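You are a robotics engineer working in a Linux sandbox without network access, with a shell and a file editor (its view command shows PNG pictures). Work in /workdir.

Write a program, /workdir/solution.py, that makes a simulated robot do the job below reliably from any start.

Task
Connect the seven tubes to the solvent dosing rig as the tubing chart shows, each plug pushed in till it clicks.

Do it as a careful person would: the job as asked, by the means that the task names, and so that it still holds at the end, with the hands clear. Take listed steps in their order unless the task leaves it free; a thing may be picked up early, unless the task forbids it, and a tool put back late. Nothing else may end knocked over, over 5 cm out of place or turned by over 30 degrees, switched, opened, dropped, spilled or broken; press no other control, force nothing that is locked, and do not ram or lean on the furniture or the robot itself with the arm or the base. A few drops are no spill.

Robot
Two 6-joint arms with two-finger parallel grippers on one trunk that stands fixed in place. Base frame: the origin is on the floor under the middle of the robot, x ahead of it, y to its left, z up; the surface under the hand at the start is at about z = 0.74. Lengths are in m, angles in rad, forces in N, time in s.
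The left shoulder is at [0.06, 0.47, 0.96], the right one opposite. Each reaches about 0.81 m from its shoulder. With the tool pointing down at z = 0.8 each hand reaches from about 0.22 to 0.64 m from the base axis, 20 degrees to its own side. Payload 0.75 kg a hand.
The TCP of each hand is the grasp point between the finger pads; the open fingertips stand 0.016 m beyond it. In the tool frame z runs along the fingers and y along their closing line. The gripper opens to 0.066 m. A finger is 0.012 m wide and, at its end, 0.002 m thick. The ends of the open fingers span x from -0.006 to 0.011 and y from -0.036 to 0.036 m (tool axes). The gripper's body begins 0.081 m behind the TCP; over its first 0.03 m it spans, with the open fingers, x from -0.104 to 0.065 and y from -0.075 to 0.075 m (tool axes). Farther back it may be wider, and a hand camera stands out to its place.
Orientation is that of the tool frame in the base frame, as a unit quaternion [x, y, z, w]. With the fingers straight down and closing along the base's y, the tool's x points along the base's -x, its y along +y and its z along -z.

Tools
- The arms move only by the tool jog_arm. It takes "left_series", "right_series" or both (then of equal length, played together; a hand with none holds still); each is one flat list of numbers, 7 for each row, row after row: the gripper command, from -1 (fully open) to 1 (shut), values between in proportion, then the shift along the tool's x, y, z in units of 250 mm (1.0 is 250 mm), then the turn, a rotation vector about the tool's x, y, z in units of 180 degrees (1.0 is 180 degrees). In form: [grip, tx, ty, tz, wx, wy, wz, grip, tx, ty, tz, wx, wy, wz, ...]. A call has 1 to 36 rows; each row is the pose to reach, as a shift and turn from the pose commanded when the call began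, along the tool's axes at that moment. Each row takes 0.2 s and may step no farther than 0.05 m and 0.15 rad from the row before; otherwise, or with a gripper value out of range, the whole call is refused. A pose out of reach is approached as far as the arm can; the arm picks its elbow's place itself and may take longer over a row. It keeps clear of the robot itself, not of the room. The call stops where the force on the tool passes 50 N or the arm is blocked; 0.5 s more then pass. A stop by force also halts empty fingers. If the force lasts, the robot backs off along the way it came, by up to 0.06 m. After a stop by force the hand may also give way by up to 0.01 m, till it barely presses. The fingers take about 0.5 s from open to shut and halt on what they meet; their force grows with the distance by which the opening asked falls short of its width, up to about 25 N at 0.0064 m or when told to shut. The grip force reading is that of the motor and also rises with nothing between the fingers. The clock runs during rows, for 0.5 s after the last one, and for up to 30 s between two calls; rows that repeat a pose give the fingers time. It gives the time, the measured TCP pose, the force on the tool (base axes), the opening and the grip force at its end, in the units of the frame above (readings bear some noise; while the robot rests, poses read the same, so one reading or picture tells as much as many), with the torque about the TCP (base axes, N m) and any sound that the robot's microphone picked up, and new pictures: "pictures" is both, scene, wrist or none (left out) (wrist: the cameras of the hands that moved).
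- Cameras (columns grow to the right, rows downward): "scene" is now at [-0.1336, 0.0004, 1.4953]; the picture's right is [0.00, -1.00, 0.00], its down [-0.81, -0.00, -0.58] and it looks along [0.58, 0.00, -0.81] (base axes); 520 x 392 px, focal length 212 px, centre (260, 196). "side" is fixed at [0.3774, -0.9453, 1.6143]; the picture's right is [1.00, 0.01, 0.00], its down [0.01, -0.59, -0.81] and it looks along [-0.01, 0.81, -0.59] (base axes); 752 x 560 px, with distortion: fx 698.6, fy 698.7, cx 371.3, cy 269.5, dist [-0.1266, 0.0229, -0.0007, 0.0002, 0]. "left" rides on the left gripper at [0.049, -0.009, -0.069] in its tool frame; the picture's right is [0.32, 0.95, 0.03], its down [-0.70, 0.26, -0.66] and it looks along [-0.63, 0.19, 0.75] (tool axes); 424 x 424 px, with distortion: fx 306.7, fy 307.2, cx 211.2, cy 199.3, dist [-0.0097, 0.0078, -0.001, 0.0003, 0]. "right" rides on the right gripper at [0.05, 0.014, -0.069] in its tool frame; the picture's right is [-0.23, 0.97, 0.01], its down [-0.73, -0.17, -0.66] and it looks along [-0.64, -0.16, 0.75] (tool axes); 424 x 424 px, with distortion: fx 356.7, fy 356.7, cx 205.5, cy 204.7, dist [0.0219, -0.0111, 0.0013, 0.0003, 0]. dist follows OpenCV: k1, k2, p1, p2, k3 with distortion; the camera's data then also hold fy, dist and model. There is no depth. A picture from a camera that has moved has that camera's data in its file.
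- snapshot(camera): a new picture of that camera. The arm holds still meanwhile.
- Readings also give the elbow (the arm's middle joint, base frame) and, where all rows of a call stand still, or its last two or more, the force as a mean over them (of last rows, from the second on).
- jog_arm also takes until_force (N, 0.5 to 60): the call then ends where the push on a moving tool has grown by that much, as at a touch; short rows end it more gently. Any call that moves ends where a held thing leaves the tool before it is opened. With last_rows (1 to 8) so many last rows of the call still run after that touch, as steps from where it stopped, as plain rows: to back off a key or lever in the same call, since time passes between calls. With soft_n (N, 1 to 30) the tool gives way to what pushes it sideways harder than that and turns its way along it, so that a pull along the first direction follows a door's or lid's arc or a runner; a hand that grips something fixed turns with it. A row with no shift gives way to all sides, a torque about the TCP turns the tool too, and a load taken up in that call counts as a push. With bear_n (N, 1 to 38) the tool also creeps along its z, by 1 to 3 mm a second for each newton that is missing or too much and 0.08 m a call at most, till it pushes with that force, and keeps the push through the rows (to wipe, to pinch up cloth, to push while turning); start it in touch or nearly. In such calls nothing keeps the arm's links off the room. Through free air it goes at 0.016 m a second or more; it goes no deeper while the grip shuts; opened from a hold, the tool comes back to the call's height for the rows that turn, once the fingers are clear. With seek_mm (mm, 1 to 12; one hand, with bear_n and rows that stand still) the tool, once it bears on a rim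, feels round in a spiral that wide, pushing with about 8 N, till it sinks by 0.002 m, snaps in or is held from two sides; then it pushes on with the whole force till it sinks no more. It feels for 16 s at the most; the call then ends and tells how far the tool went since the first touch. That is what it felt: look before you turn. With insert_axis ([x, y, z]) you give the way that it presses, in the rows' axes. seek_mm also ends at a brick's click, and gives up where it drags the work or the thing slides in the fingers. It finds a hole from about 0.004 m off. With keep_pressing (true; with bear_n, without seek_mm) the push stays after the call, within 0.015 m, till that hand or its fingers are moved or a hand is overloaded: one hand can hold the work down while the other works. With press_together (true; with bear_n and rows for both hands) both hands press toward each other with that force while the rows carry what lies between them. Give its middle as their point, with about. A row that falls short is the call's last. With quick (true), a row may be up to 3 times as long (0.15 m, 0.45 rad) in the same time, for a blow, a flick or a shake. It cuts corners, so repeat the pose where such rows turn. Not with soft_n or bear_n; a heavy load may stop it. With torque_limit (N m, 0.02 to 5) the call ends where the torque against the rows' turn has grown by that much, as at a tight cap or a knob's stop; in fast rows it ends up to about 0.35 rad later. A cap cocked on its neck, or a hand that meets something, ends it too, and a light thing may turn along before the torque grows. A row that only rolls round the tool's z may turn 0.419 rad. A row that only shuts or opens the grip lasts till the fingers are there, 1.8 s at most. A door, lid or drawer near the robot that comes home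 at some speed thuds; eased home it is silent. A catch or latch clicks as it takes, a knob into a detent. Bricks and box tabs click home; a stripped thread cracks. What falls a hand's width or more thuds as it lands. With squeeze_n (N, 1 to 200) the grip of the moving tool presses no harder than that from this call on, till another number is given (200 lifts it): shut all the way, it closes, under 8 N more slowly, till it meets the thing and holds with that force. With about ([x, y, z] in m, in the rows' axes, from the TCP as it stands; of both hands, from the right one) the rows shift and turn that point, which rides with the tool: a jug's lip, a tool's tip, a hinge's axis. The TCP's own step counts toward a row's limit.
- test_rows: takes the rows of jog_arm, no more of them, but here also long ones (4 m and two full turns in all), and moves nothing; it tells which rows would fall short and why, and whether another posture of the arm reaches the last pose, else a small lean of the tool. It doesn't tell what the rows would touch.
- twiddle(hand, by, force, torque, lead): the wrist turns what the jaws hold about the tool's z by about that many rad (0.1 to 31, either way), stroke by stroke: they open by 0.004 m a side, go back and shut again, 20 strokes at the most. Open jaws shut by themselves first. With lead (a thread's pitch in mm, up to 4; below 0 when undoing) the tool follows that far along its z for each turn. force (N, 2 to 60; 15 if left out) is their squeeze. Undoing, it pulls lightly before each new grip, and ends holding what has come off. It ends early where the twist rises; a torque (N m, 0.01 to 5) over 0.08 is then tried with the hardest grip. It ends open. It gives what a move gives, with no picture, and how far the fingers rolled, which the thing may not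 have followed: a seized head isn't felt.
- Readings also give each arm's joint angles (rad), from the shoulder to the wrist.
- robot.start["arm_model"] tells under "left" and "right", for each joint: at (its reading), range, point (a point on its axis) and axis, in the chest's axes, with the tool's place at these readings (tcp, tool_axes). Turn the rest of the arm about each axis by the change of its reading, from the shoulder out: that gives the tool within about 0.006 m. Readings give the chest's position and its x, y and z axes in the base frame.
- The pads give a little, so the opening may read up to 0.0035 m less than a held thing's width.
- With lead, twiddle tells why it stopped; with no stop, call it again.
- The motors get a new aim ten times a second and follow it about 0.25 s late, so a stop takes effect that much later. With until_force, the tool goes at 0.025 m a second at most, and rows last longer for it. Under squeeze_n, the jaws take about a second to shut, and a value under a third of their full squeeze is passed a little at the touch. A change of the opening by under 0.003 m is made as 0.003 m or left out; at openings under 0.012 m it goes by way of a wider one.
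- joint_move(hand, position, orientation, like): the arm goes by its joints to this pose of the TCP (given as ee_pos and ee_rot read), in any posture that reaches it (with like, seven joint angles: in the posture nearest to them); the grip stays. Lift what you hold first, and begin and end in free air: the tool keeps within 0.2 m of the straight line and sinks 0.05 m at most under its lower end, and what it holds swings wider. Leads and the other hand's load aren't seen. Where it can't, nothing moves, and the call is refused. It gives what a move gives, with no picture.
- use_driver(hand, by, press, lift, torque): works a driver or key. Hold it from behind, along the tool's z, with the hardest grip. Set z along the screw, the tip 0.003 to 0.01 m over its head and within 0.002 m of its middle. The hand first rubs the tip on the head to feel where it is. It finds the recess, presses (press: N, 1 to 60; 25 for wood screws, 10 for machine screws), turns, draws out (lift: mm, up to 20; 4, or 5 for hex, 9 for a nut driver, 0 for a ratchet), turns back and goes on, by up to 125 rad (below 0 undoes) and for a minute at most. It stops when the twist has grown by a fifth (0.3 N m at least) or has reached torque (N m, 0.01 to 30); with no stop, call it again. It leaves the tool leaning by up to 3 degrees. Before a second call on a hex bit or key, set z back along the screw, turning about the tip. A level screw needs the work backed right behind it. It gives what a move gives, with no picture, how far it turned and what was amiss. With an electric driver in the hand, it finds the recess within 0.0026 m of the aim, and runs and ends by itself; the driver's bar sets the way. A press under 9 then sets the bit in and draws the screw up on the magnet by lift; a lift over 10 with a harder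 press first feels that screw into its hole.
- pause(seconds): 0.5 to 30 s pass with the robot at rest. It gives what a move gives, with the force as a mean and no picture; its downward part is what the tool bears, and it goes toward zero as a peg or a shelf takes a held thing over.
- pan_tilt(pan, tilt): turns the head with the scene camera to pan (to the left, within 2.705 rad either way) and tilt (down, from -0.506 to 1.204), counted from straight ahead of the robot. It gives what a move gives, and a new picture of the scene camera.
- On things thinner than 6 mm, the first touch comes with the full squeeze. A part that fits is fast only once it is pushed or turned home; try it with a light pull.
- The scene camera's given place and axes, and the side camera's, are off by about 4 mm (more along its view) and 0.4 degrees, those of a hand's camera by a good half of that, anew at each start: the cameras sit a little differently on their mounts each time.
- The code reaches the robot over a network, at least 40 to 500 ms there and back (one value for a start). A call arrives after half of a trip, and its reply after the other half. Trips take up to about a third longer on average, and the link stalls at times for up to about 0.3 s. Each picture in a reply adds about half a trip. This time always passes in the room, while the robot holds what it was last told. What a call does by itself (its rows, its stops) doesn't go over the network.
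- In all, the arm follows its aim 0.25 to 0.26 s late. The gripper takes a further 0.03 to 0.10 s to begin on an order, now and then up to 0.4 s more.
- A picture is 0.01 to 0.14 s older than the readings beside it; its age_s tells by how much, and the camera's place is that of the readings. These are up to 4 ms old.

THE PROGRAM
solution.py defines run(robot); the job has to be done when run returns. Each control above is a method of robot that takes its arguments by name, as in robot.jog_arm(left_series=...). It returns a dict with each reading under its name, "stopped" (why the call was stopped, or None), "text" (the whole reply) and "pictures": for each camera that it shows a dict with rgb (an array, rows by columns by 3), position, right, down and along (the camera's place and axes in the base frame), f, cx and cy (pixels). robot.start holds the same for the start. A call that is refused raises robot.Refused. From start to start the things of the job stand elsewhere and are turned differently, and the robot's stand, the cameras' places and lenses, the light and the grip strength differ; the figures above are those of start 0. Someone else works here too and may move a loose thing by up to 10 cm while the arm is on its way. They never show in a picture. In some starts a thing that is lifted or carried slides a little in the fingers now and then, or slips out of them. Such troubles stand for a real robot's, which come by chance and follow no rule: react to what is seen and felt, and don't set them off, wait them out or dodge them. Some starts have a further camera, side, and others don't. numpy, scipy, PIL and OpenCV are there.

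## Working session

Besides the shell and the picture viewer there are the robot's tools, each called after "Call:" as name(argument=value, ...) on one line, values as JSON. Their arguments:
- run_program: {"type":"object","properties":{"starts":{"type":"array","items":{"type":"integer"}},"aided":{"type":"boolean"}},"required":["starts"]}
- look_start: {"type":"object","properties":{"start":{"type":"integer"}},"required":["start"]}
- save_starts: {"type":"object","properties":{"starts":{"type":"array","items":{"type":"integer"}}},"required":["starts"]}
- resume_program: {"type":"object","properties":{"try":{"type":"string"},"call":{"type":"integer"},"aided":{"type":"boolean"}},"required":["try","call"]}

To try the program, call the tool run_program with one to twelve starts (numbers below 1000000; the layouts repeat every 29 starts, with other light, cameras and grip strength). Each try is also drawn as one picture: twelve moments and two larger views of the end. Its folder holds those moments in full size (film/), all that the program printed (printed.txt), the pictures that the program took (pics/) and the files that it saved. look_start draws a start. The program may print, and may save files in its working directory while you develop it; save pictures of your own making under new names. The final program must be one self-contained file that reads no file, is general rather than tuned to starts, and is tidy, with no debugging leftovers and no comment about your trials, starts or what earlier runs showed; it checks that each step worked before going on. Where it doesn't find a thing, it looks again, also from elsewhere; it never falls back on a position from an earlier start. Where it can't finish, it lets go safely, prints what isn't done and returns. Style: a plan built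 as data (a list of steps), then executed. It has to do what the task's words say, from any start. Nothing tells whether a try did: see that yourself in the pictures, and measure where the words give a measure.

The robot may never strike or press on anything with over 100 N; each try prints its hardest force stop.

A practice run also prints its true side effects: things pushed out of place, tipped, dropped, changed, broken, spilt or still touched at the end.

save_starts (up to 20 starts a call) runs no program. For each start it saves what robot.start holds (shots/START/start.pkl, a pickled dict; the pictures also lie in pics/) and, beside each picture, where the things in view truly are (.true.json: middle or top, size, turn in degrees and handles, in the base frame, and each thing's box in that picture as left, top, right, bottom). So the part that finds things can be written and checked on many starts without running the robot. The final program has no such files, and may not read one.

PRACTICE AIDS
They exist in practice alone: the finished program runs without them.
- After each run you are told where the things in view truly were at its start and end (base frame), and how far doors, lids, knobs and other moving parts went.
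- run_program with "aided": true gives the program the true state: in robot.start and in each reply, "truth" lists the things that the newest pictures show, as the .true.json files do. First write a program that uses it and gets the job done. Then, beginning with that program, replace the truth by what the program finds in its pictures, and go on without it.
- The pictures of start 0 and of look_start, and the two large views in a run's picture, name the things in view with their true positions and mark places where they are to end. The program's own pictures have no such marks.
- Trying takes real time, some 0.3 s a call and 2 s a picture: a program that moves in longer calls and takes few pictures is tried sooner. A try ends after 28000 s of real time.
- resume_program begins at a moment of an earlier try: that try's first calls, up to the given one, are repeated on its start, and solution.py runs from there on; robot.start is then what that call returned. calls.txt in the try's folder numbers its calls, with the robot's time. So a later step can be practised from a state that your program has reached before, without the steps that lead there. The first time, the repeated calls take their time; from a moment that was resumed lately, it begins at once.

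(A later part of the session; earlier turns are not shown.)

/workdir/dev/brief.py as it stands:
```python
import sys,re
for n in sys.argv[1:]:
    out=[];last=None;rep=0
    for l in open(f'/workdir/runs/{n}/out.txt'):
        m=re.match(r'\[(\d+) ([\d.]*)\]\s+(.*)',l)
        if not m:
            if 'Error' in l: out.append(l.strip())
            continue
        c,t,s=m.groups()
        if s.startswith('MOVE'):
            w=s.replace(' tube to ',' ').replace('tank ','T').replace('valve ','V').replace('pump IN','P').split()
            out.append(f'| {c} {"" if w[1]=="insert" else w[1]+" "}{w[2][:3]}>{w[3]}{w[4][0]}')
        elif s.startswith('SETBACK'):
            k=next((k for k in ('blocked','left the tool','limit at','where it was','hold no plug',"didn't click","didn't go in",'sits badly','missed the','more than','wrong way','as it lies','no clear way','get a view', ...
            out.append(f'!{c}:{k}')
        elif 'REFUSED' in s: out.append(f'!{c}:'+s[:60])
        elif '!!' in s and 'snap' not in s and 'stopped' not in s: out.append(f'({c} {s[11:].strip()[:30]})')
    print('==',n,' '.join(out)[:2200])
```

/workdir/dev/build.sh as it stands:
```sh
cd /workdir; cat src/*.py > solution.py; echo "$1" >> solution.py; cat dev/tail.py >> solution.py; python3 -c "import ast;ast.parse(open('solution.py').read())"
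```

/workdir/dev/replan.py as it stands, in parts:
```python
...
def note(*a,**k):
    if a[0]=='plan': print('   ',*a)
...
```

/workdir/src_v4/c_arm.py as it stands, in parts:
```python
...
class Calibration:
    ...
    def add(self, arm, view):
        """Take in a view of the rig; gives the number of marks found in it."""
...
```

```bash
cd /workdir && cat src/d_see.py
```

```text
# ---------------------------------------------------------------------- chart

def chart_points(rig, rise, y):
    """Points on the leaning plane behind the rig where the chart about stands."""
    return rig.at(np.stack([0.1 + 0.7 * rise, y, rise], -1))


def spot_chart(picture, rig):
    """How far to the left of the rig's middle the chart's colours are centred."""
    rise, y = np.meshgrid(np.arange(0.16, 0.3, 2 * MM), np.arange(-0.45, 0.45, 2 * MM))
    coloured = y[picture.sample(colourfulness(picture), chart_points(rig, rise, y)) > 0.6]
    return np.percentile(coloured, (4, 96)).mean() if len(coloured) > 50 else 0.0


def read_chart(view, rig, middle):
    """Tube colour for each port, left to right, or None.

    The chart draws the ports in a row with a coloured lead hanging from each,
    so a level cut just below them meets every colour exactly twice.
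    """
    rise, y = np.meshgrid(np.arange(0.1, 0.32, 1.5 * MM), np.arange(0.38, -0.38, -0.7 * MM), indexing="ij")
    paper = cv2.blur(cv2.dilate(cv2.blur(view.rgb, (3, 3)), np.ones((13, 13))), (13, 13))
    readings = Counter()
    for slope in np.arange(-0.12, 0.121, 0.008):
        sheet = chart_points(rig, rise + slope * y, middle + y)
        cuts = view.sample(view.rgb / (paper + 1e-3), sheet, (1, 1, 1))
        for cut, hue in zip(cuts, cv2.cvtColor(cuts, cv2.COLOR_RGB2HSV)[..., 0]):
            ink = 1 - cut.min(1)
            leads = find_peaks(ink, prominence=0.13, width=(0, 14))[0]
            for first in range(len(leads) - len(PORT_Y) + 1):
                row = leads[first:first + len(PORT_Y)]
                if np.corrcoef(-row, PORT_Y)[0, 1] > 0.998:
                    colours = tuple(BLACK if np.ptp(cut[i]) < 0.2 * ink[i] else nearest_colour(hue[i]) for i in row)
                    if all(colours.count(colour) == 2 for colour in COLOURS):
                        readings[colours] += 1
    return max(readings, key=readings.get) if readings else None


def nearest_colour(hue):
    return min(HUES, key=lambda colour: abs(wrap((hue - np.mean(HUES[colour])) * DEG)))


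# ---------------------------------------------------------------------- plugs

# Parts of a plug as (place along its axis, radius) at both ends, from the plug's middle.
BODY = np.array([(-12.2, 6.7), (12.2, 6.7)]) * MM
TAIL = np.array([(-20.7, 3.4), (-12.2, 3.9)]) * MM
STUB = np.array([(-32.0, 2.0), (-20.7, 2.0)]) * MM
PIN_TIP, PLUG_HEIGHT = 20.7 * MM, 6.3 * MM
CELL = 1.5 * MM
FIELD = np.stack(np.meshgrid(np.arange(-0.36, -0.001, CELL), np.arange(-0.6, 0.62, CELL), [-PORT_OVER_TABLE],
                             indexing="ij"), -1)[:, :, 0]


@dataclass(eq=False)
class Plug:
    colour: str
    place: np.ndarray
    yaw: float
    match: float
    view: Picture

    @property
    def blur(self):
        """About how well its place is known: the length on the table of a pixel."""
        ray = self.view.place - self.place
        return ray @ ray / ray[2] / self.view.focal[0]


def shares(view):
    """For each tube colour, how much each pixel of a view looks like it."""
    if not hasattr(view, "shares"):
        vivid = view.chroma / (view.value + 0.04)
        view.shares = {colour: hue_share(view.hue, colour) * ramp(vivid, 0.14, 0.36) for colour in HUES}
        ground = cv2.blur(cv2.morphologyEx(view.grey, cv2.MORPH_CLOSE, np.ones((45, 45))), (15, 15))
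        ground = np.maximum(ground, 0.6 * np.percentile(view.grey, 85))
        dull = ramp(vivid, 0.34, 0.2)
        dark = np.float32(ramp(view.value / ground, 0.62, 0.38) * dull)
        with_gloss = cv2.morphologyEx(dark, cv2.MORPH_CLOSE, np.ones((11, 11)))
        view.shares[BLACK] = np.maximum(dark, with_gloss * ramp(view.value / ground, 0.72, 0.58) * dull)
        for layer in view.shares.values():
            layer[view.fingers] = 0
    return view.shares


def cover(view, pixels, place, axis, part, grow=0.0):
    """How much of each pixel a round part of a plug covers."""
    side = unit(np.array([-axis[1], axis[0], 0.0]))
    angles = np.arange(12) * np.pi / 6
    ring = np.outer(np.cos(angles), side) + np.outer(np.sin(angles), unit(UP - axis * axis[2]))
    outline = view.project(np.concatenate([place + along * axis + radius * ring for along, radius in part]))
    corners = outline[cv2.convexHull(outline.astype(np.float32), returnPoints=False)[:, 0]]
    edges = np.roll(corners, -1, 0) - corners
    normals = edges[:, ::-1] * (1, -1) / (np.linalg.norm(edges, axis=1, keepdims=True) + 1e-9)
    return ramp((pixels @ normals.T - (corners * normals).sum(1)).max(1) - grow, 1.2, -1.2)


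def window(view, place, reach):
    """The pixels round a place that the fingers don't hide, and pixels per metre there."""
    density = view.focal[0] / np.linalg.norm(place - view.place)
    middle, half, stride = view.project(place), reach * density + 3, int(density / 1500) + 1
    ticks = [np.arange(max(0, int(m - half)), min(size, int(m + half)), stride) for m, size in zip(middle, view.grey.shape[::-1])]
    pixels = np.stack(np.meshgrid(*ticks), -1).reshape(-1, 2)
    return pixels[~view.fingers[pixels[:, 1], pixels[:, 0]]], density


def fit_plug(view, rig, colour, guess, likely_axis):
    """The plug of that colour lying near guess, fitted by its outline; match tells how well."""
    pixels, density = window(view, guess, 0.04)
    seen = shares(view)[colour][pixels[:, 1], pixels[:, 0]]

    def parts(x, grow=0.0):
        return [cover(view, pixels, guess + (x[0] * MM, x[1] * MM, 0), heading(x[2]), part * rig.scale, grow)
                for part in (BODY, TAIL, STUB)]

    def misses(x):
        body, tail, stub = parts(x)
        return np.maximum(np.maximum(body, tail), 0.6 * stub) - seen

    yaw = min(np.arange(16) * np.pi / 8, key=lambda a: np.square(misses((0, 0, a))).sum())
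    fits = [least_squares(misses, (0, 0, a), x_scale=(1, 1, 0.08), method="lm", max_nfev=28) for a in (yaw, yaw + np.pi)]
    x = min(fits, key=lambda fit: fit.cost * (1 - 0.15 * heading(fit.x[2]) @ likely_axis)).x
    body, tail, _ = parts(x)
    halo = parts(x, 1.5 + 6 * MM * density)[0] * (1 - np.max(parts(x, 1 + 1.5 * MM * density), axis=0))
    filled, tailed, spilt = (seen @ area / (area.sum() + 1) for area in (body, tail * (1 - body), halo))
    whole = min(1.0, body.sum() * (int(density / 1500) + 1) ** 2 / (270 * (MM * density) ** 2))
    return Plug(colour, guess + (x[0] * MM, x[1] * MM, 0), wrap(x[2]), whole * (0.8 * filled + 0.2 * tailed) - spilt, view)


def find_plugs(view, rig, colour, ports, near=None, likely_axis=UP):
    """The plugs of a colour that lie on the table, the best first; any in the given ports are left out."""
    points = rig.at(FIELD + PLUG_HEIGHT * UP)
    shown = view.sample(cv2.blur(shares(view)[colour], (3, 3)), points) > 0.5
    width = cv2.distanceTransform(np.uint8(shown), cv2.DIST_L2, 5) * CELL
    blobs, count = ndimage.label(width > 4.2 * MM)
    labels = np.arange(1, count + 1)
    plugs = []
    for widest, cell in zip(ndimage.maximum(width, blobs, labels), ndimage.center_of_mass(width ** 4, blobs, labels)):
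        guess = points[round(cell[0]), round(cell[1])]
        ray = view.place - guess
        if widest < 15 * MM and ray[2] > 0.5 * np.linalg.norm(ray) and (near is None or np.linalg.norm(guess - near) < 0.06):
            plugs.append(fit_plug(view, rig, colour, guess, likely_axis))
    loose = [plug for plug in plugs if plug.match > 0.5 and not any(in_line(plug, rig, port) for port in ports)]
    return distinct(sorted(loose, key=lambda plug: -plug.match))


def in_line(plug, rig, port):
    """Whether what seems to lie on the table is a plug in this port, higher up on the same line of sight."""
    off = np.cross(rig.port(port) - 0.014 * rig.inward - plug.place, unit(plug.view.place - plug.place))
    return np.linalg.norm(off) < 0.015


def seat_depth(view, rig, colour, port):
    """How deep the pin of a plug of that colour is in a port, or None if none is seen there."""
    pixels, _ = window(view, rig.port(port) - 0.015 * rig.inward, 0.03)
    others = np.max([layer for other, layer in shares(view).items() if other != colour], axis=0)
    pixels = pixels[cv2.dilate(cv2.erode(others, np.ones((3, 3))), np.ones((7, 7)))[pixels[:, 1], pixels[:, 0]] < 0.5]
    seen = shares(view)[colour][pixels[:, 1], pixels[:, 0]]

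    def outline(x):
        axis = unit(rig.axes @ (1, *x[1:]))
        middle = rig.port(port) + (x[0] * MM - PIN_TIP * rig.scale) * axis
        return np.maximum(*(cover(view, pixels, middle, axis, part * rig.scale) for part in (BODY, TAIL)))

    x = least_squares(lambda x: np.r_[outline(x) - seen, 20 * x[1:]], (7, 0, 0), x_scale=(1, 0.05, 0.05)).x
    return x[0] * MM if seen @ outline(x) > 0.6 * outline(x).sum() + 10 else None


def distinct(plugs, apart=0.016):
    """The plugs without later sightings of the same one."""
    kept = []
    for plug in plugs:
        if all(other.colour != plug.colour or np.linalg.norm(other.place - plug.place) > apart for other in kept):
            kept.append(plug)
    return kept


@dataclass
class Hold:
    """How a plug sits in the fingers: its middle in the tool frame, and the tool's pitch that makes it level."""
    colour: str
    middle: np.ndarray
    pitch: float

    @property
    def axis(self):
        return np.array([-np.cos(self.pitch), 0.0, np.sin(self.pitch)])


@cache
def plug_edges(flat=5.95, half=11.6):
    """Points beside the edges of a held plug, as [edge, point, inside or outside]; the first seven are its outline."""
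    run, step = np.meshgrid(np.linspace(-1, 1, 4), (-0.45, 0.45), indexing="ij")

    def rim(along, face):
        spot = (flat + step + 2j * run) * np.exp(1j * face * np.pi / 4)
        return along + 0 * run, spot.imag, spot.real

    edges = [rim(half, face) for face in (-1, 0, 1)] + [rim(-half, face) for face in (3, 5)]
    edges += [(-19 + 1.5 * run, side * (3.1 + 1.5 * step), 0 * run) for side in (-1, 1)]
    edges += [rim(-half, face) for face in (-1, 0, 1)]
    edges += [(9 * run, side * (out * flat + step), up * flat + 0 * run) for side in (-1, 1) for out, up in ((0.414, 1), (1, 0.414))]
    return np.moveaxis(edges, 1, -1) * MM


def see_hold(arm, hold, scale):
    """The hold as the hand's camera shows it, found by the plug's edges; unchanged if they aren't plain."""
    view, marks = arm.view(), scale * plug_edges()
    layers = np.dstack([np.log(cv2.GaussianBlur(view.rgb, (0, 0), 0.6) + 0.03), shares(view)[hold.colour]]).astype(np.float32)
    sight = unit((hold.middle - arm.eye) * (1, 0, 1))
    ways, change = np.array([sight, np.cross((0, 1, 0), sight), (0, 1, 0)]), np.zeros(4)
    for steps, counts in (((2 * MM, 0.6 * MM, 0, 2.5 * DEG), (4, 13, 0, 12)), ((0.7 * MM, 0.2 * MM, 0.3 * MM, 0.8 * DEG), (3, 3, 2, 3))):
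        changes = change + np.array(list(product(*(range(-n, n + 1) for n in counts)))) * steps
        middles = hold.middle + changes[:, :3] @ ways
        frames = Rotation.from_euler("y", hold.pitch + changes[:, 3:]).as_matrix() * (-1, 1, -1)
        points = marks.reshape(-1, 3) @ (arm.axes @ frames).transpose(0, 2, 1)
        points += (arm.place + middles @ arm.axes.T)[:, None]
        seen = view.sample(layers, points).reshape(-1, *marks.shape[:3], 4).mean(2)
        jumps = seen[:, :, 0] - seen[:, :, 1]
        contrast = np.linalg.norm(jumps[..., :3], axis=-1)
        scores = (contrast / (contrast + 0.25)).mean(1) + 0.3 * seen[:, :, 0, 3].mean(1) + 0.4 * jumps[:, :7, 3].mean(1)
        best = np.argmax(scores - 0.02 * np.sqrt(1 + np.square(changes / (2 * MM, 2 * MM, 0.5 * MM, 6 * DEG)).sum(1)))
        change = changes[best]
    found = Hold(hold.colour, middles[best] * (1, 0, 1), hold.pitch + change[3])
    tail = found.middle - np.linspace(0.016, 0.021, 6)[None, :, None] * found.axis
    note('held', hold.colour, np.round(change[:2] * 1e3, 1), 'pitch', round(found.pitch / DEG, 1), 'score', round(scores[best], 2), arm.gap, hold=found.__dict__, before=hold.__dict__)
    if view.sample(layers[..., 3], arm.place + tail @ arm.axes.T).mean() < 0.1 and scores[best] > 0.85:
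        raise Setback("the plug is the wrong way round in the fingers")
    return found if scores[best] > 0.83 else hold
```

```bash
cd /workdir && cat > dev/final.sh <<'EOF'
cd /workdir; cat src/*.py | grep -v '^ *note(' > ${1:-solution.py}
python3 - ${1:-solution.py} <<'PY'
import ast,re,sys
s=open(sys.argv[1]).read(); t=ast.parse(s)
names=set()
for n in ast.walk(t):
    if isinstance(n,(ast.FunctionDef,ast.ClassDef)): names.add(n.name)
    if isinstance(n,ast.Name) and isinstance(n.ctx,ast.Store): names.add(n.id)
    if isinstance(n,ast.Attribute) and isinstance(n.ctx,ast.Store): names.add(n.attr)
    if isinstance(n,ast.alias): names.add(n.asname or n.name)
print('used once:',[n for n in names if len(re.findall(r'\b'+n+r'\b',s))<2])
for f in ast.walk(t):
    if isinstance(f,ast.FunctionDef):
        st={n.id for n in ast.walk(f) if isinstance(n,ast.Name) and isinstance(n.ctx,ast.Store)}|{a.arg for a in f.args.args}
        ld={n.id for n in ast.walk(f) if isinstance(n,ast.Name) and isinstance(n.ctx,ast.Load)}
        if st-ld-{'_','self'}: print(f.name,st-ld-{'_','self'})
print(len(s.split('\n')),'lines; longest',max(map(len,s.split('\n'))),'over 130:',sum(len(l)>130 for l in s.split('\n')),'note' in s,'_tb' in s)
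PY
EOF
bash dev/final.sh /tmp/f.py; bash dev/build.sh ""
```

```text
used once: ['PUMP_PORT', 'VALVE_PORTS', '__str__', 'OUT_PORT']
1906 lines; longest 140 over 130: 13 False False
```

Call:
run_program(starts=[296,326,350,393,428,436,469,516,531,563])

```text
start 296: the program ran to its end; ended at 1029 s after 435 calls; force stops 0; side effects: none; picture: runs/016_start296/film.png
truly, at the start (base frame, m): red tube middle [0.399, 0.258, 0.734]; red tube plug middle [0.343, 0.464, 0.737], turned 51.0 degrees; red tube plug middle [0.388, 0.031, 0.737], turned 1.0 degrees; orange tube middle [0.274, 0.063, 0.734]; orange tube plug middle [0.299, 0.291, 0.737], turned -13.0 degrees; orange tube plug middle [0.291, -0.166, 0.737], turned 11.0 degrees; yellow tube middle [0.464, 0.305, 0.736]; yellow tube plug middle [0.407, 0.518, 0.737], turned -1.0 degrees; yellow tube plug middle [0.434, 0.11, 0.738], turned -59.0 degrees; green tube middle [0.346, 0.082, 0.735]; green tube plug middle [0.352, 0.309, 0.737], turned -18.0 degrees; green tube plug middle [0.336, -0.144, 0.737], turned -18.0 degrees; blue tube middle [0.492, 0.233, 0.735]; blue tube plug middle [0.519, 0.461, 0.737], turned -12.0 degrees; blue tube plug middle [0.5, 0.004, 0.737], turned 1.0 degrees; purple tube middle [0.336, 0.194, 0.734]
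truly, at the end (base frame, m): red tube middle [0.417, 0.359, 0.754]; red tube plug middle [0.525, 0.463, 0.773], turned -80.0 degrees; red tube plug middle [0.532, 0.263, 0.773], turned 96.0 degrees; orange tube middle [0.415, 0.317, 0.754]; orange tube plug middle [0.533, 0.233, 0.774], turned 95.0 degrees; yellow tube middle [0.414, 0.324, 0.751]; yellow tube plug middle [0.529, 0.348, 0.774], turned -88.0 degrees; yellow tube plug middle [0.531, 0.292, 0.773], turned 97.0 degrees; green tube middle [0.427, 0.072, 0.753]; green tube plug middle [0.535, 0.174, 0.774], turned -88.0 degrees; green tube plug middle [0.542, -0.023, 0.774], turned 92.0 degrees; blue tube middle [0.442, 0.061, 0.752]; blue tube plug middle [0.534, 0.204, 0.774], turned -88.0 degrees; blue tube plug middle [0.544, -0.08, 0.773], turned -94.0 degrees; purple tube middle [0.443, 0.0, 0.755]; purple tube plug middle [0.536, 0.144, 0.773], turned -82.0 degrees
All seven tubes are connected as the chart shows.

start 326: the program ran to its end; ended at 1144 s after 466 calls; force stops 0; side effects: none; picture: runs/016_start326/film.png
truly, at the start (base frame, m): red tube middle [0.483, 0.293, 0.74]; red tube plug middle [0.438, 0.519, 0.743], turned 11.0 degrees; red tube plug middle [0.543, 0.071, 0.744], turned 18.0 degrees; orange tube middle [0.24, 0.156, 0.736]; orange tube plug middle [0.28, 0.359, 0.744], turned -62.0 degrees; orange tube plug middle [0.316, -0.053, 0.743], turned 33.0 degrees; yellow tube middle [0.463, 0.18, 0.741]; yellow tube plug middle [0.522, 0.397, 0.743], turned -11.0 degrees; yellow tube plug middle [0.492, -0.026, 0.743], turned 40.0 degrees; green tube middle [0.376, 0.17, 0.74]; green tube plug middle [0.354, 0.395, 0.743], turned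 5.0 degrees; green tube plug middle [0.359, -0.059, 0.743], turned -6.0 degrees; blue tube middle [0.534, 0.025, 0.741]; blue tube plug middle [0.523, 0.25, 0.743], turned -8.0 degrees; blue tube plug middle [0.502, -0.194, 0.743], turned -29.0 degrees; purple tube middle [0.359, 0.167, 0.74]
truly, at the end (base frame, m): red tube middle [0.424, 0.356, 0.757]; red tube plug middle [0.528, 0.464, 0.78], turned -86.0 degrees; red tube plug middle [0.54, 0.265, 0.78], turned 94.0 degrees; orange tube middle [0.422, 0.308, 0.761]; orange tube plug middle [0.532, 0.407, 0.78], turned -86.0 degrees; orange tube plug middle [0.542, 0.235, 0.78], turned 93.0 degrees; yellow tube middle [0.42, 0.324, 0.758]; yellow tube plug middle [0.534, 0.35, 0.779], turned -84.0 degrees; yellow tube plug middle [0.538, 0.294, 0.78], turned 94.0 degrees; green tube middle [0.44, 0.068, 0.757]; green tube plug middle [0.545, 0.176, 0.78], turned -86.0 degrees; green tube plug middle [0.556, -0.02, 0.78], turned 94.0 degrees; blue tube middle [0.456, 0.059, 0.756]; blue tube plug middle [0.543, 0.205, 0.779], turned -82.0 degrees; blue tube plug middle [0.559, -0.077, 0.78], turned 96.0 degrees; purple tube middle [0.457, -0.003, 0.757]
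Setback with the blue tube: the fingers hold no plug
All seven tubes are connected as the chart shows.

start 350: the program ran to its end; ended at 1242 s after 498 calls; force stops 0; side effects: none; picture: runs/016_start350/film.png
truly, at the start (base frame, m): red tube middle [0.347, 0.165, 0.749]; red tube plug middle [0.348, 0.396, 0.751], turned 9.0 degrees; red tube plug middle [0.369, -0.064, 0.751], turned 18.0 degrees; orange tube middle [0.258, 0.031, 0.748]; orange tube plug middle [0.249, 0.253, 0.751], turned 24.0 degrees; orange tube plug middle [0.275, -0.188, 0.751], turned 29.0 degrees; yellow tube middle [0.444, 0.173, 0.748]; yellow tube plug middle [0.455, 0.396, 0.751], turned 3.0 degrees; yellow tube plug middle [0.469, -0.047, 0.751], turned 16.0 degrees; green tube middle [0.327, 0.064, 0.748]; green tube plug middle [0.333, 0.296, 0.751], turned -1.0 degrees; green tube plug middle [0.322, -0.168, 0.751], turned -1.0 degrees; blue tube middle [0.499, 0.139, 0.748]; blue tube plug middle [0.516, 0.362, 0.751], turned -22.0 degrees; blue tube plug middle [0.499, -0.085, 0.751], turned -20.0 degrees; purple tube middle [0.368, 0.263, 0.748]
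truly, at the end (base frame, m): red tube middle [0.415, 0.332, 0.764]; red tube plug middle [0.519, 0.237, 0.79], turned 90.0 degrees; orange tube middle [0.405, 0.302, 0.766]; orange tube plug middle [0.517, 0.205, 0.789], turned 93.0 degrees; yellow tube middle [0.421, 0.341, 0.765]; yellow tube plug middle [0.519, 0.328, 0.789], turned 89.0 degrees; yellow tube plug middle [0.519, 0.268, 0.79], turned 87.0 degrees; green tube middle [0.405, 0.041, 0.767]; green tube plug middle [0.517, 0.142, 0.79], turned -87.0 degrees; green tube plug middle [0.514, -0.067, 0.79], turned 93.0 degrees; blue tube middle [0.424, 0.024, 0.765]; blue tube plug middle [0.517, 0.173, 0.789], turned -86.0 degrees; blue tube plug middle [0.515, -0.129, 0.79], turned 88.0 degrees; purple tube middle [0.421, -0.035, 0.774]; purple tube plug middle [0.517, 0.111, 0.79], turned -93.0 degrees; purple tube plug middle [0.514, -0.19, 0.79], turned 92.0 degrees
Setback with the blue tube: the plug sits badly in the fingers
All seven tubes are connected as the chart shows.

start 393: the program ran to its end; ended at 1347 s after 532 calls; force stops 0; side effects: none; picture: runs/016_start393/film.png
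truly, at the start (base frame, m): red tube middle [0.394, 0.278, 0.749]; red tube plug middle [0.411, 0.508, 0.752], turned -2.0 degrees; red tube plug middle [0.366, 0.049, 0.752], turned -8.0 degrees; orange tube middle [0.243, 0.11, 0.747]; orange tube plug middle [0.308, 0.296, 0.752], turned -69.0 degrees; orange tube plug middle [0.333, -0.076, 0.752], turned 38.0 degrees; yellow tube middle [0.448, 0.19, 0.748]; yellow tube plug middle [0.456, 0.421, 0.752], turned -1.0 degrees; yellow tube plug middle [0.446, -0.041, 0.752], turned 6.0 degrees; green tube middle [0.353, 0.036, 0.748]; green tube plug middle [0.361, 0.268, 0.752], turned -2.0 degrees; green tube plug middle [0.345, -0.195, 0.752], turned -2.0 degrees; blue tube middle [0.479, 0.095, 0.749]; blue tube plug middle [0.528, 0.311, 0.752], turned -3.0 degrees; blue tube plug middle [0.516, -0.114, 0.752], turned 12.0 degrees; purple tube middle [0.387, 0.194, 0.751]
truly, at the end (base frame, m): red tube middle [0.424, 0.368, 0.766]; red tube plug middle [0.533, 0.474, 0.789], turned -86.0 degrees; red tube plug middle [0.537, 0.267, 0.79], turned 92.0 degrees; orange tube middle [0.423, 0.308, 0.768]; orange tube plug middle [0.533, 0.414, 0.789], turned -86.0 degrees; yellow tube middle [0.419, 0.319, 0.765]; yellow tube plug middle [0.535, 0.355, 0.789], turned -88.0 degrees; green tube middle [0.429, 0.072, 0.768]; green tube plug middle [0.538, 0.175, 0.789], turned -85.0 degrees; green tube plug middle [0.541, -0.029, 0.79], turned 88.0 degrees; blue tube middle [0.45, 0.054, 0.763]; blue tube plug middle [0.538, 0.205, 0.789], turned -83.0 degrees; blue tube plug middle [0.542, -0.087, 0.789], turned 92.0 degrees; purple tube middle [0.445, 0.0, 0.769]; purple tube plug middle [0.538, 0.144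, 0.79], turned -90.0 degrees; purple tube plug middle [0.543, -0.147, 0.789], turned 94.0 degrees
Setback with the black tube: the plug sits badly in the fingers
All seven tubes are connected as the chart shows.

start 428: the program ran to its end; ended at 1136 s after 479 calls; force stops 0; side effects: none; picture: runs/016_start428/film.png
truly, at the start (base frame, m): red tube middle [0.369, 0.225, 0.734]; red tube plug middle [0.374, 0.455, 0.737], turned 1.0 degrees; red tube plug middle [0.328, 0.0, 0.737], turned -22.0 degrees; orange tube middle [0.318, 0.087, 0.733]; orange tube plug middle [0.277, 0.297, 0.737], turned 9.0 degrees; orange tube plug middle [0.269, -0.126, 0.737], turned -17.0 degrees; yellow tube middle [0.528, 0.222, 0.734]; yellow tube plug middle [0.542, 0.446, 0.737], turned 7.0 degrees; yellow tube plug middle [0.427, 0.025, 0.737], turned -50.0 degrees; green tube middle [0.274, 0.068, 0.734]; green tube plug middle [0.34, 0.286, 0.737], turned -24.0 degrees; green tube plug middle [0.255, -0.152, 0.737], turned 20.0 degrees; blue tube middle [0.504, 0.016, 0.734]; blue tube plug middle [0.47, 0.237, 0.737], turned 26.0 degrees; blue tube plug middle [0.478, -0.21, 0.737], turned -3.0 degrees; purple tube middle [0.419, 0.12, 0.735]
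truly, at the end (base frame, m): red tube middle [0.457, 0.32, 0.751]; red tube plug middle [0.575, 0.414, 0.774], turned -91.0 degrees; red tube plug middle [0.561, 0.21, 0.774], turned 88.0 degrees; orange tube middle [0.451, 0.271, 0.75]; orange tube plug middle [0.57, 0.356, 0.774], turned -88.0 degrees; orange tube plug middle [0.558, 0.18, 0.773], turned 93.0 degrees; yellow tube middle [0.477, 0.219, 0.755]; yellow tube plug middle [0.566, 0.297, 0.774], turned -89.0 degrees; yellow tube plug middle [0.563, 0.24, 0.774], turned 88.0 degrees; green tube middle [0.436, 0.031, 0.755]; green tube plug middle [0.553, 0.119, 0.774], turned 87.0 degrees; green tube plug middle [0.541, -0.081, 0.774], turned 86.0 degrees; blue tube middle [0.452, 0.014, 0.75]; blue tube plug middle [0.556, 0.149, 0.774], turned -89.0 degrees; blue tube plug middle [0.537, -0.14, 0.774], turned 88.0 degrees; purple tube middle [0.46, -0.054, 0.759]
All seven tubes are connected as the chart shows.

start 436: the program ran to its end; ended at 1138 s after 460 calls; force stops 0; side effects: none; picture: runs/016_start436/film.png
truly, at the start (base frame, m): red tube middle [0.375, 0.201, 0.755]; red tube plug middle [0.42, 0.425, 0.755], turned -13.0 degrees; red tube plug middle [0.406, -0.015, 0.756], turned 28.0 degrees; orange tube middle [0.293, -0.053, 0.753]; orange tube plug middle [0.33, 0.176, 0.756], turned -14.0 degrees; orange tube plug middle [0.261, -0.283, 0.755], turned -8.0 degrees; yellow tube middle [0.546, 0.169, 0.753]; yellow tube plug middle [0.544, 0.386, 0.756], turned -148.0 degrees; yellow tube plug middle [0.524, -0.061, 0.755], turned -5.0 degrees; green tube middle [0.365, 0.05, 0.752]; green tube plug middle [0.377, 0.28, 0.755], turned -9.0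 degrees; green tube plug middle [0.343, -0.179, 0.755], turned -16.0 degrees; blue tube middle [0.494, 0.041, 0.752]; blue tube plug middle [0.498, 0.271, 0.755], turned 7.0 degrees; blue tube plug middle [0.456, -0.187, 0.755], turned -12.0 degrees; purple tube middle [0.32, 0.151, 0.752]
truly, at the end (base frame, m): red tube middle [0.464, 0.301, 0.772]; red tube plug middle [0.585, 0.394, 0.794], turned -94.0 degrees; red tube plug middle [0.563, 0.183, 0.794], turned 86.0 degrees; orange tube middle [0.456, 0.254, 0.772]; orange tube plug middle [0.58, 0.333, 0.795], turned -102.0 degrees; orange tube plug middle [0.56, 0.152, 0.794], turned 88.0 degrees; yellow tube middle [0.464, 0.278, 0.77]; yellow tube plug middle [0.572, 0.273, 0.794], turned 83.0 degrees; yellow tube plug middle [0.566, 0.214, 0.794], turned 84.0 degrees; green tube middle [0.432, 0.0, 0.769]; green tube plug middle [0.553, 0.09, 0.794], turned -93.0 degrees; green tube plug middle [0.531, -0.117, 0.794], turned 87.0 degrees; blue tube middle [0.448, -0.018, 0.77]; blue tube plug middle [0.556, 0.12, 0.794], turned -94.0 degrees; blue tube plug middle [0.524, -0.177, 0.794], turned 81.0 degrees; purple tube middle [0.437, -0.078, 0.777]
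All seven tubes are connected as the chart shows.

start 469: the program ran to its end; ended at 1231 s after 468 calls; force stops 1, the hardest at 50 N; side effects: none; picture: runs/016_start469/film.png
truly, at the start (base frame, m): red tube middle [0.437, 0.208, 0.742]; red tube plug middle [0.405, 0.436, 0.745], turned 9.0 degrees; red tube plug middle [0.467, -0.02, 0.745], turned 4.0 degrees; orange tube middle [0.226, 0.021, 0.741]; orange tube plug middle [0.225, 0.248, 0.745], turned -9.0 degrees; orange tube plug middle [0.227, -0.206, 0.745], turned -6.0 degrees; yellow tube middle [0.429, 0.106, 0.744]; yellow tube plug middle [0.466, 0.333, 0.745], turned -19.0 degrees; yellow tube plug middle [0.396, -0.121, 0.745], turned -5.0 degrees; green tube middle [0.3, -0.04, 0.741]; green tube plug middle [0.33, 0.188, 0.745], turned -2.0 degrees; green tube plug middle [0.272, -0.269, 0.745], turned -3.0 degrees; blue tube middle [0.446, -0.01, 0.741]; blue tube plug middle [0.495, 0.216, 0.745], turned -12.0 degrees; blue tube plug middle [0.397, -0.236, 0.745], turned -13.0 degrees; purple tube middle [0.277, 0.101, 0.742]
truly, at the end (base frame, m): red tube middle [0.42, 0.288, 0.762]; red tube plug middle [0.541, 0.368, 0.781], turned 83.0 degrees; red tube plug middle [0.516, 0.167, 0.782], turned 84.0 degrees; orange tube middle [0.413, 0.247, 0.762]; orange tube plug middle [0.534, 0.31, 0.782], turned -96.0 degrees; orange tube plug middle [0.514, 0.137, 0.782], turned 84.0 degrees; yellow tube middle [0.408, 0.242, 0.758]; yellow tube plug middle [0.527, 0.253, 0.781], turned -96.0 degrees; yellow tube plug middle [0.521, 0.197, 0.781], turned 88.0 degrees; green tube middle [0.384, -0.006, 0.76]; green tube plug middle [0.507, 0.078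, 0.781], turned -93.0 degrees; green tube plug middle [0.484, -0.119, 0.781], turned 87.0 degrees; blue tube middle [0.403, -0.017, 0.758]; blue tube plug middle [0.51, 0.108, 0.782], turned -97.0 degrees; blue tube plug middle [0.477, -0.176, 0.781], turned -106.0 degrees; purple tube middle [0.39, -0.08, 0.762]
Setback with the purple tube: the right arm was stopped: stopped in row 2 (right hand): the force on the tool passed its limit at 50 N (the readings are from after the stop); the commanded pose is now the measured one
All seven tubes are connected as the chart shows.

start 516: the program ran to its end; ended at 1590 s after 672 calls; force stops 0; side effects: none; picture: runs/016_start516/film.png
truly, at the start (base frame, m): red tube middle [0.422, 0.193, 0.753]; red tube plug middle [0.388, 0.4, 0.755], turned 42.0 degrees; red tube plug middle [0.423, -0.028, 0.755], turned 22.0 degrees; orange tube middle [0.339, 0.002, 0.752]; orange tube plug middle [0.267, 0.22, 0.755], turned 9.0 degrees; orange tube plug middle [0.413, -0.216, 0.755], turned 9.0 degrees; yellow tube middle [0.48, 0.175, 0.752]; yellow tube plug middle [0.487, 0.367, 0.755], turned -69.0 degrees; yellow tube plug middle [0.444, -0.034, 0.755], turned -34.0 degrees; green tube middle [0.364, 0.129, 0.752]; green tube plug middle [0.382, 0.351, 0.755], turned 4.0 degrees; green tube plug middle [0.286, -0.079, 0.755], turned -12.0 degrees; blue tube middle [0.56, 0.101, 0.752]; blue tube plug middle [0.555, 0.333, 0.755], turned 1.0 degrees; blue tube plug middle [0.564, -0.13, 0.755], turned 1.0 degrees; purple tube middle [0.341, 0.25, 0.752]
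truly, at the end (base frame, m): red tube middle [0.441, 0.347, 0.768]; red tube plug middle [0.549, 0.455, 0.793], turned -87.0 degrees; red tube plug middle [0.553, 0.246, 0.793], turned 91.0 degrees; orange tube middle [0.461, 0.258, 0.777]; orange tube plug middle [0.549, 0.394, 0.793], turned -86.0 degrees; orange tube plug middle [0.553, 0.214, 0.793], turned -90.0 degrees; yellow tube middle [0.435, 0.295, 0.769]; yellow tube plug middle [0.551, 0.335, 0.793], turned -86.0 degrees; yellow tube plug middle [0.552, 0.276, 0.793], turned 95.0 degrees; green tube middle [0.446, 0.035, 0.769]; green tube plug middle [0.554, 0.153, 0.793], turned -89.0 degrees; green tube plug middle [0.557, -0.052, 0.793], turned -90.0 degrees; blue tube middle [0.462, 0.04, 0.77]; blue tube plug middle [0.553, 0.184, 0.793], turned -89.0 degrees; blue tube plug middle [0.557, -0.112, 0.793], turned -90.0 degrees; purple tube middle [0.461, -0.023, 0.776]
All seven tubes are connected as the chart shows.

start 531: the program ran to its end; ended at 1137 s after 493 calls; force stops 0; side effects: none; picture: runs/016_start531/film.png
truly, at the start (base frame, m): red tube middle [0.415, 0.263, 0.737]; red tube plug middle [0.413, 0.493, 0.741], turned 5.0 degrees; red tube plug middle [0.366, 0.043, 0.741], turned -37.0 degrees; orange tube middle [0.335, 0.125, 0.74]; orange tube plug middle [0.388, 0.335, 0.741], turned -39.0 degrees; orange tube plug middle [0.374, -0.092, 0.741], turned 4.0 degrees; yellow tube middle [0.466, 0.163, 0.737]; yellow tube plug middle [0.472, 0.394, 0.741], turned -1.0 degrees; yellow tube plug middle [0.462, -0.069, 0.741], turned -1.0 degrees; green tube middle [0.425, -0.04, 0.737]; green tube plug middle [0.443, 0.189, 0.741],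 turned 4.0 degrees; green tube plug middle [0.374, -0.266, 0.741], turned -13.0 degrees; blue tube middle [0.479, 0.047, 0.738]; blue tube plug middle [0.505, 0.271, 0.741], turned -35.0 degrees; blue tube plug middle [0.474, -0.184, 0.741], turned -2.0 degrees; purple tube middle [0.284, 0.097, 0.737]
truly, at the end (base frame, m): red tube middle [0.415, 0.323, 0.753]; red tube plug middle [0.53, 0.421, 0.779], turned -93.0 degrees; red tube plug middle [0.518, 0.212, 0.779], turned 86.0 degrees; orange tube middle [0.409, 0.276, 0.758]; orange tube plug middle [0.526, 0.362, 0.778], turned -90.0 degrees; orange tube plug middle [0.516, 0.181, 0.779], turned 89.0 degrees; yellow tube middle [0.405, 0.289, 0.755]; yellow tube plug middle [0.523, 0.301, 0.779], turned -92.0 degrees; yellow tube plug middle [0.518, 0.243, 0.779], turned 90.0 degrees; green tube middle [0.402, 0.017, 0.756]; green tube plug middle [0.512, 0.119, 0.779], turned -93.0 degrees; green tube plug middle [0.501, -0.086, 0.779], turned -95.0 degrees; blue tube middle [0.414, 0.005, 0.755]; blue tube plug middle [0.514, 0.15, 0.779], turned -93.0 degrees; blue tube plug middle [0.497, -0.146, 0.778], turned -98.0 degrees; purple tube middle [0.406, -0.054, 0.76]
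Setback with the blue tube: the plug didn't go in
All seven tubes are connected as the chart shows.

start 563: the program ran to its end; ended at 1069 s after 436 calls; force stops 0; side effects: none; picture: runs/016_start563/film.png
truly, at the start (base frame, m): red tube middle [0.443, 0.256, 0.739]; red tube plug middle [0.489, 0.482, 0.743], turned -12.0 degrees; red tube plug middle [0.396, 0.03, 0.743], turned -12.0 degrees; orange tube middle [0.314, 0.041, 0.739]; orange tube plug middle [0.287, 0.271, 0.743], turned 7.0 degrees; orange tube plug middle [0.341, -0.188, 0.743], turned 7.0 degrees; yellow tube middle [0.476, 0.145, 0.739]; yellow tube plug middle [0.494, 0.367, 0.743], turned -10.0 degrees; yellow tube plug middle [0.552, -0.06, 0.743], turned 40.0 degrees; green tube middle [0.364, 0.097, 0.739]; green tube plug middle [0.361, 0.327, 0.743], turned 1.0 degrees; green tube plug middle [0.37, -0.133, 0.743], turned 8.0 degrees; blue tube middle [0.465, 0.082, 0.742]; blue tube plug middle [0.553, 0.284, 0.743], turned -19.0 degrees; blue tube plug middle [0.504, -0.094, 0.743], turned 64.0 degrees; purple tube middle [0.313, 0.142, 0.739]
truly, at the end (base frame, m): red tube middle [0.443, 0.352, 0.759]; red tube plug middle [0.553, 0.455, 0.779], turned -83.0 degrees; red tube plug middle [0.556, 0.254, 0.779], turned 95.0 degrees; orange tube middle [0.441, 0.311, 0.759]; orange tube plug middle [0.557, 0.224, 0.778], turned 99.0 degrees; yellow tube middle [0.442, 0.321, 0.756]; yellow tube plug middle [0.555, 0.34, 0.779], turned -90.0 degrees; yellow tube plug middle [0.556, 0.283, 0.779], turned 95.0 degrees; green tube middle [0.45, 0.061, 0.757]; green tube plug middle [0.559, 0.165, 0.779], turned -89.0 degrees; green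 tube plug middle [0.562, -0.033, 0.779], turned 96.0 degrees; blue tube middle [0.465, 0.05, 0.756]; blue tube plug middle [0.557, 0.194, 0.779], turned -86.0 degrees; blue tube plug middle [0.563, -0.09, 0.779], turned 91.0 degrees; purple tube middle [0.463, -0.007, 0.761]; purple tube plug middle [0.559, 0.135, 0.78], turned -94.0 degrees
All seven tubes are connected as the chart shows.
```

```bash
cd /workdir && python3 dev/brief.py 016_start469 016_start531 016_start516 016_start350 016_start393; grep -B16 -A4 'SETBACK' runs/016_start469/out.txt | cut -c1-170; echo; grep -B48 -A2 'SETBACK' runs/016_start531/out.txt | grep -v lined | cut -c1-150
```

```text
== 016_start469 | 24 blu>V4l | 46 blu>T5r | 69 bla>Pr | 91 bla>VOUTl | 120 drag pur>T6r | 135 pur>T6r !155:limit at (156 pop) | 166 pur>T6r | 189 pur>V6l | 212 gre>V5l | 233 gre>T4r | 255 drag yel>T3l | 271 drag yel>T3l | 285 yel>V1l | 308 yel>T3l | 334 drag red>T1l | 349 red>T1l | 372 red>V2l | 396 drag ora>T2l | 410 ora>T2l | 433 ora>V3l
== 016_start531 | 24 drag ora>T2l | 40 drag bla>Pr | 55 bla>VOUTr | 77 bla>Pr | 102 gre>V5l | 121 gre>T4r | 144 blu>V4l !196:didn't go in | 202 rake blu>T5r | 212 blu>V4l | 235 drag blu>T5r | 249 blu>T5r | 271 drag yel>T3l | 285 yel>V1l | 305 yel>T3l | 328 drag red>T1l | 342 red>V2l | 367 red>T1l | 389 ora>T2l | 412 ora>V3l | 435 pur>T6r | 456 pur>V6l
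== 016_start516 | 24 rake blu>T5r | 34 drag blu>T5r | 48 drag yel>T3l | 61 yel>T3l | 84 yel>V1l | 105 red>T1l | 127 red>V2l | 148 ora>T2l | 169 drag pur>T6l | 182 drag bla>VOUTr | 196 ora>V3l | 218 drag bla>Pr | 233 drag pur>T6l | 245 drag gre>T4l | 258 drag gre>T4r | 272 drag bla>Pr | 286 drag bla>Pr | 299 drag bla>Pr | 313 drag bla>Pr | 328 drag bla>Pr | 342 drag bla>VOUTr | 356 drag bla>Pr | 370 bla>Pr | 412 drag bla>VOUTr | 428 drag bla>VOUTl | 444 bla>VOUTl | 499 drag gre>T4r | 513 drag gre>V5r | 527 gre>V5l | 549 gre>T4r | 571 blu>V4l | 592 blu>T5r | 613 pur>T6r | 635 pur>V6l
== 016_start350 | 26 rake blu>T5r | 36 drag yel>T3l | 51 drag bla>Pr | 66 drag blu>T5r | 82 yel>V1l | 104 yel>T3l | 127 red>V2l | 150 red>T1l | 174 blu>V4l | 196 blu>T5r !202:sits badly | 210 blu>T5r | 232 drag bla>Pr | 246 bla>VOUTl | 268 bla>Pr | 291 drag gre>T4r | 303 gre>V5l | 324 drag pur>V6l | 339 gre>T4r | 359 drag pur>T6l | 374 pur>T6r | 395 pur>V6l | 415 drag ora>T2l | 428 ora>T2l | 449 drag ora>V3l | 462 ora>V3l
== 016_start393 | 26 bla>VOUTl | 48 bla>Pr !56:sits badly | 64 drag bla>Pr | 79 bla>Pr | 116 drag blu>T5l | 133 blu>V4l | 154 blu>T5r | 177 red>T1l | 200 drag yel>T3l | 214 drag pur>T6l | 229 drag pur>T6r | 245 yel>V1l | 267 yel>T3l | 290 drag red>V2l | 304 red>V2l | 327 pur>T6r | 349 drag pur>V6l | 363 pur>V6l | 384 gre>V5l | 406 gre>T4r | 430 drag ora>T2l | 445 drag ora>T2l | 459 ora>T2l | 482 drag ora>V3l | 496 ora>V3l
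[137 379.6] close purple [-2.7 -1.   0. ] -1 match 0.88 crowd 0.0
[140 384.6] lowered [7.  2.4 1.6] [ 0.1 -0.6  0.5] [-6.2, -6.3, 15.4]
[141 386.3] gripped purple table 1.5 mid [ 7.1 -0.3 11.4] pitch 30.7 gap 0.011 32.8
[143 394.1] held purple [ 0.7 -1. ] pitch 32.4 score 1.14 0.011
[145 397.8]   lined [-3.  -2.   7.9]
[146 399.5]   lined [-4.2  0.2  7.9]
[147 403.1]  probe [0. 9.] False [1.2 3.1 7.7] [-7.2, -0.8, 1.3] 0.011
[148 404.8]   lined [-3.2 -0.9 -0.3]
[149 406.4]   lined [-4.   0.5 -0.7]
[150 408.1]   lined [-4.2  0.2  0.4]
[151 411.6]  probe [0. 0.] False [ 3.1  0.9 -0.5] [-6.4, -2.0, 1.4] 0.011
[152 414.4]  push 13 [ 5.3  1.4 -0.8] [-15.5, -1.4, 0.0] 0.011
[153 417.2]  push 19 [ 8.5  1.8 -0.7] [-19.4, -0.8, 0.0] 0.011
[154 419.8]    !! jog_arm  snap
[154 419.8]  push 25 [10.   2.2 -0.7] [-26.5, -0.3, 0.7] 0.011
[155 421.4]    !! jog_arm stopped in row 2 (right hand): the force on the tool passed its limit at 50 N (the readings are from after the stop); the commanded pose is now 
[155 421.4] SETBACK purple the right arm was stopped: stopped in row 2 (right hand): the force on the tool passed its limit at 50 N (the readings are from after the stop)
[155 421.4] aside (-0.12-0.3j) -50 0.06
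[156 426.4]    !! jog_arm  pop
[160 433.9] depth blue tube to tank 5 9.1
[161 436.1] depth black tube to pump IN 9.0

[139 354.5]    !! jog_arm  snap
[139 354.5]  push 19 [10.1 -0.2 -0.7] [-18.6, -1.3, 2.7] 0.0115
[140 355.4]  slack [10.   0.2 -0.7]
[144 363.4] survey 0 2 red44 ora45 yel44 gre40 blu44 pur44 bla44 -0.302
[144 363.4] plan blu0:1.22 yel*15:0.68 red*15:0.42 ora0:0.13 pur15:0.06
[144 363.4] MOVE insert blue tube to valve 4 left 0 (-0.025+0.154j) 0 0
[146 374.1] close blue [0. 4. 0.] -2 match 0.87 crowd 0.0
[150 379.4] lowered [1. 2. 1.] [-0.1  0.1 -0.4] [-6.6, 1.3, 7.3]
[151 380.8] gripped blue table 1.7 mid [ 3.1  0.1 15.9] pitch 29.8 gap 0.012 24.2
[153 386.9] held blue [ 2.  -0.6] pitch 31.5 score 1.14 0.012
[156 393.0]  probe [0. 9.] False [ 2.8 -0.3  8.7] [-6.2, 3.6, 0.7] 0.012
[159 398.9]  probe [0. 0.] False [ 3.7 -0.2 -0.9] [-7.2, 1.3, 2.4] 0.012
[160 401.3]  push 13 [ 6.1  0.2 -2.4] [-15.2, 2.8, 1.3] 0.012
[161 403.7]  push 19 [ 6.9  0.9 -3.6] [-24.2, 5.6, 4.8] 0.0118
[162 406.0]  push 25 [ 8.7  1.  -3.9] [-24.9, 3.2, 1.7] 0.0115
[163 408.4]  push 31 [10.7  1.1 -4.2] [-32.4, 6.1, 2.9] 0.0118
[164 410.8]  push 36 [17.3  1.5 -3.4] [-33.7, 1.4, 3.2] 0.0118
[165 411.7]  slack [16.7  0.  -3.2]
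[167 414.9] held blue [-7.3  2. ] pitch 27.4 score 1.24 0.0115
[170 420.9]  probe [0. 9.] False [4.2 0.8 9.4] [-6.3, 1.9, 1.8] 0.0115
[174 428.2]  probe [0. 0.] False [ 3.8  0.  -0.3] [-9.0, 3.4, 3.3] 0.0115
[175 430.5]  push 13 [ 5.9  0.6 -0.3] [-14.8, 3.6, 1.3] 0.0115
[176 432.9]  push 19 [ 8.2  0.8 -0.1] [-23.2, 3.5, 2.4] 0.0115
[177 435.3]  push 25 [ 8.4  1.  -0.1] [-32.0, 6.1, 5.7] 0.0115
[178 437.6]  push 31 [ 8.4  1.2 -0.2] [-36.5, 8.5, 4.1] 0.0115
[179 440.1]    !! jog_arm stopped in row 9 (left hand): the arm was blocked (hand on something outside); the commanded pose is now the measured one 
[179 440.1]  push 36 [ 7.8 -0.  -0.2] [-0.7, 0.7, 1.9] 0.0115
[180 441.1]  slack [ 7.7  0.1 -0. ]
[182 444.2] held blue [-1.3  0.2] pitch 27.4 score 1.26 0.0115
[185 450.3]  probe [0. 9.] False [3.  0.3 9.7] [-8.2, 3.3, 3.2] 0.0115
[189 458.4]  probe [0. 1.] True [ 3.6  0.1 -0.4] [-6.2, 1.2, -0.8] 0.0115
[190 460.7]  push 13 [ 6.1  0.3 -0.4] [-14.8, 3.6, 1.0] 0.0115
[191 463.1]  push 19 [ 8.2  0.7 -0.5] [-23.7, 4.4, 3.9] 0.0115
[192 465.5]  push 25 [ 8.4  0.9 -0.6] [-33.6, 6.1, 5.0] 0.0115
[193 467.8]  push 31 [ 8.5  1.1 -0.6] [-37.0, 7.0, 4.4] 0.0115
[194 470.2]  push 36 [ 8.4  1.4 -0.5] [-43.5, 7.5, 4.6] 0.0115
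[195 471.2]  slack [ 7.9  0.1 -0.2]
[196 472.7] SETBACK blue the plug didn't go in 
[196 472.7] aside (-0.12+0.06j) 50 0.06
[202 488.3] survey 0 2 red44 ora45 yel44 gre42 blu44 pur44 bla44 -0.302
```

```bash
cd /workdir && ls runs/016_start469 runs/016_start469/film; python3 -c "
import cv2;print(cv2.imread('/workdir/runs/016_start469/film.png').shape)"
```

```text
runs/016_start469:
calls.txt
film
film.png
log.pkl
out.txt
pics
printed.txt
solution.py

runs/016_start469/film:
00_0s.png
01_29s.png
02_81s.png
03_137s.png
04_203s.png
05_286s.png
06_403s.png
07_556s.png
08_729s.png
09_908s.png
10_1068s.png
11_1231s.png
(1000, 1280, 3)
```

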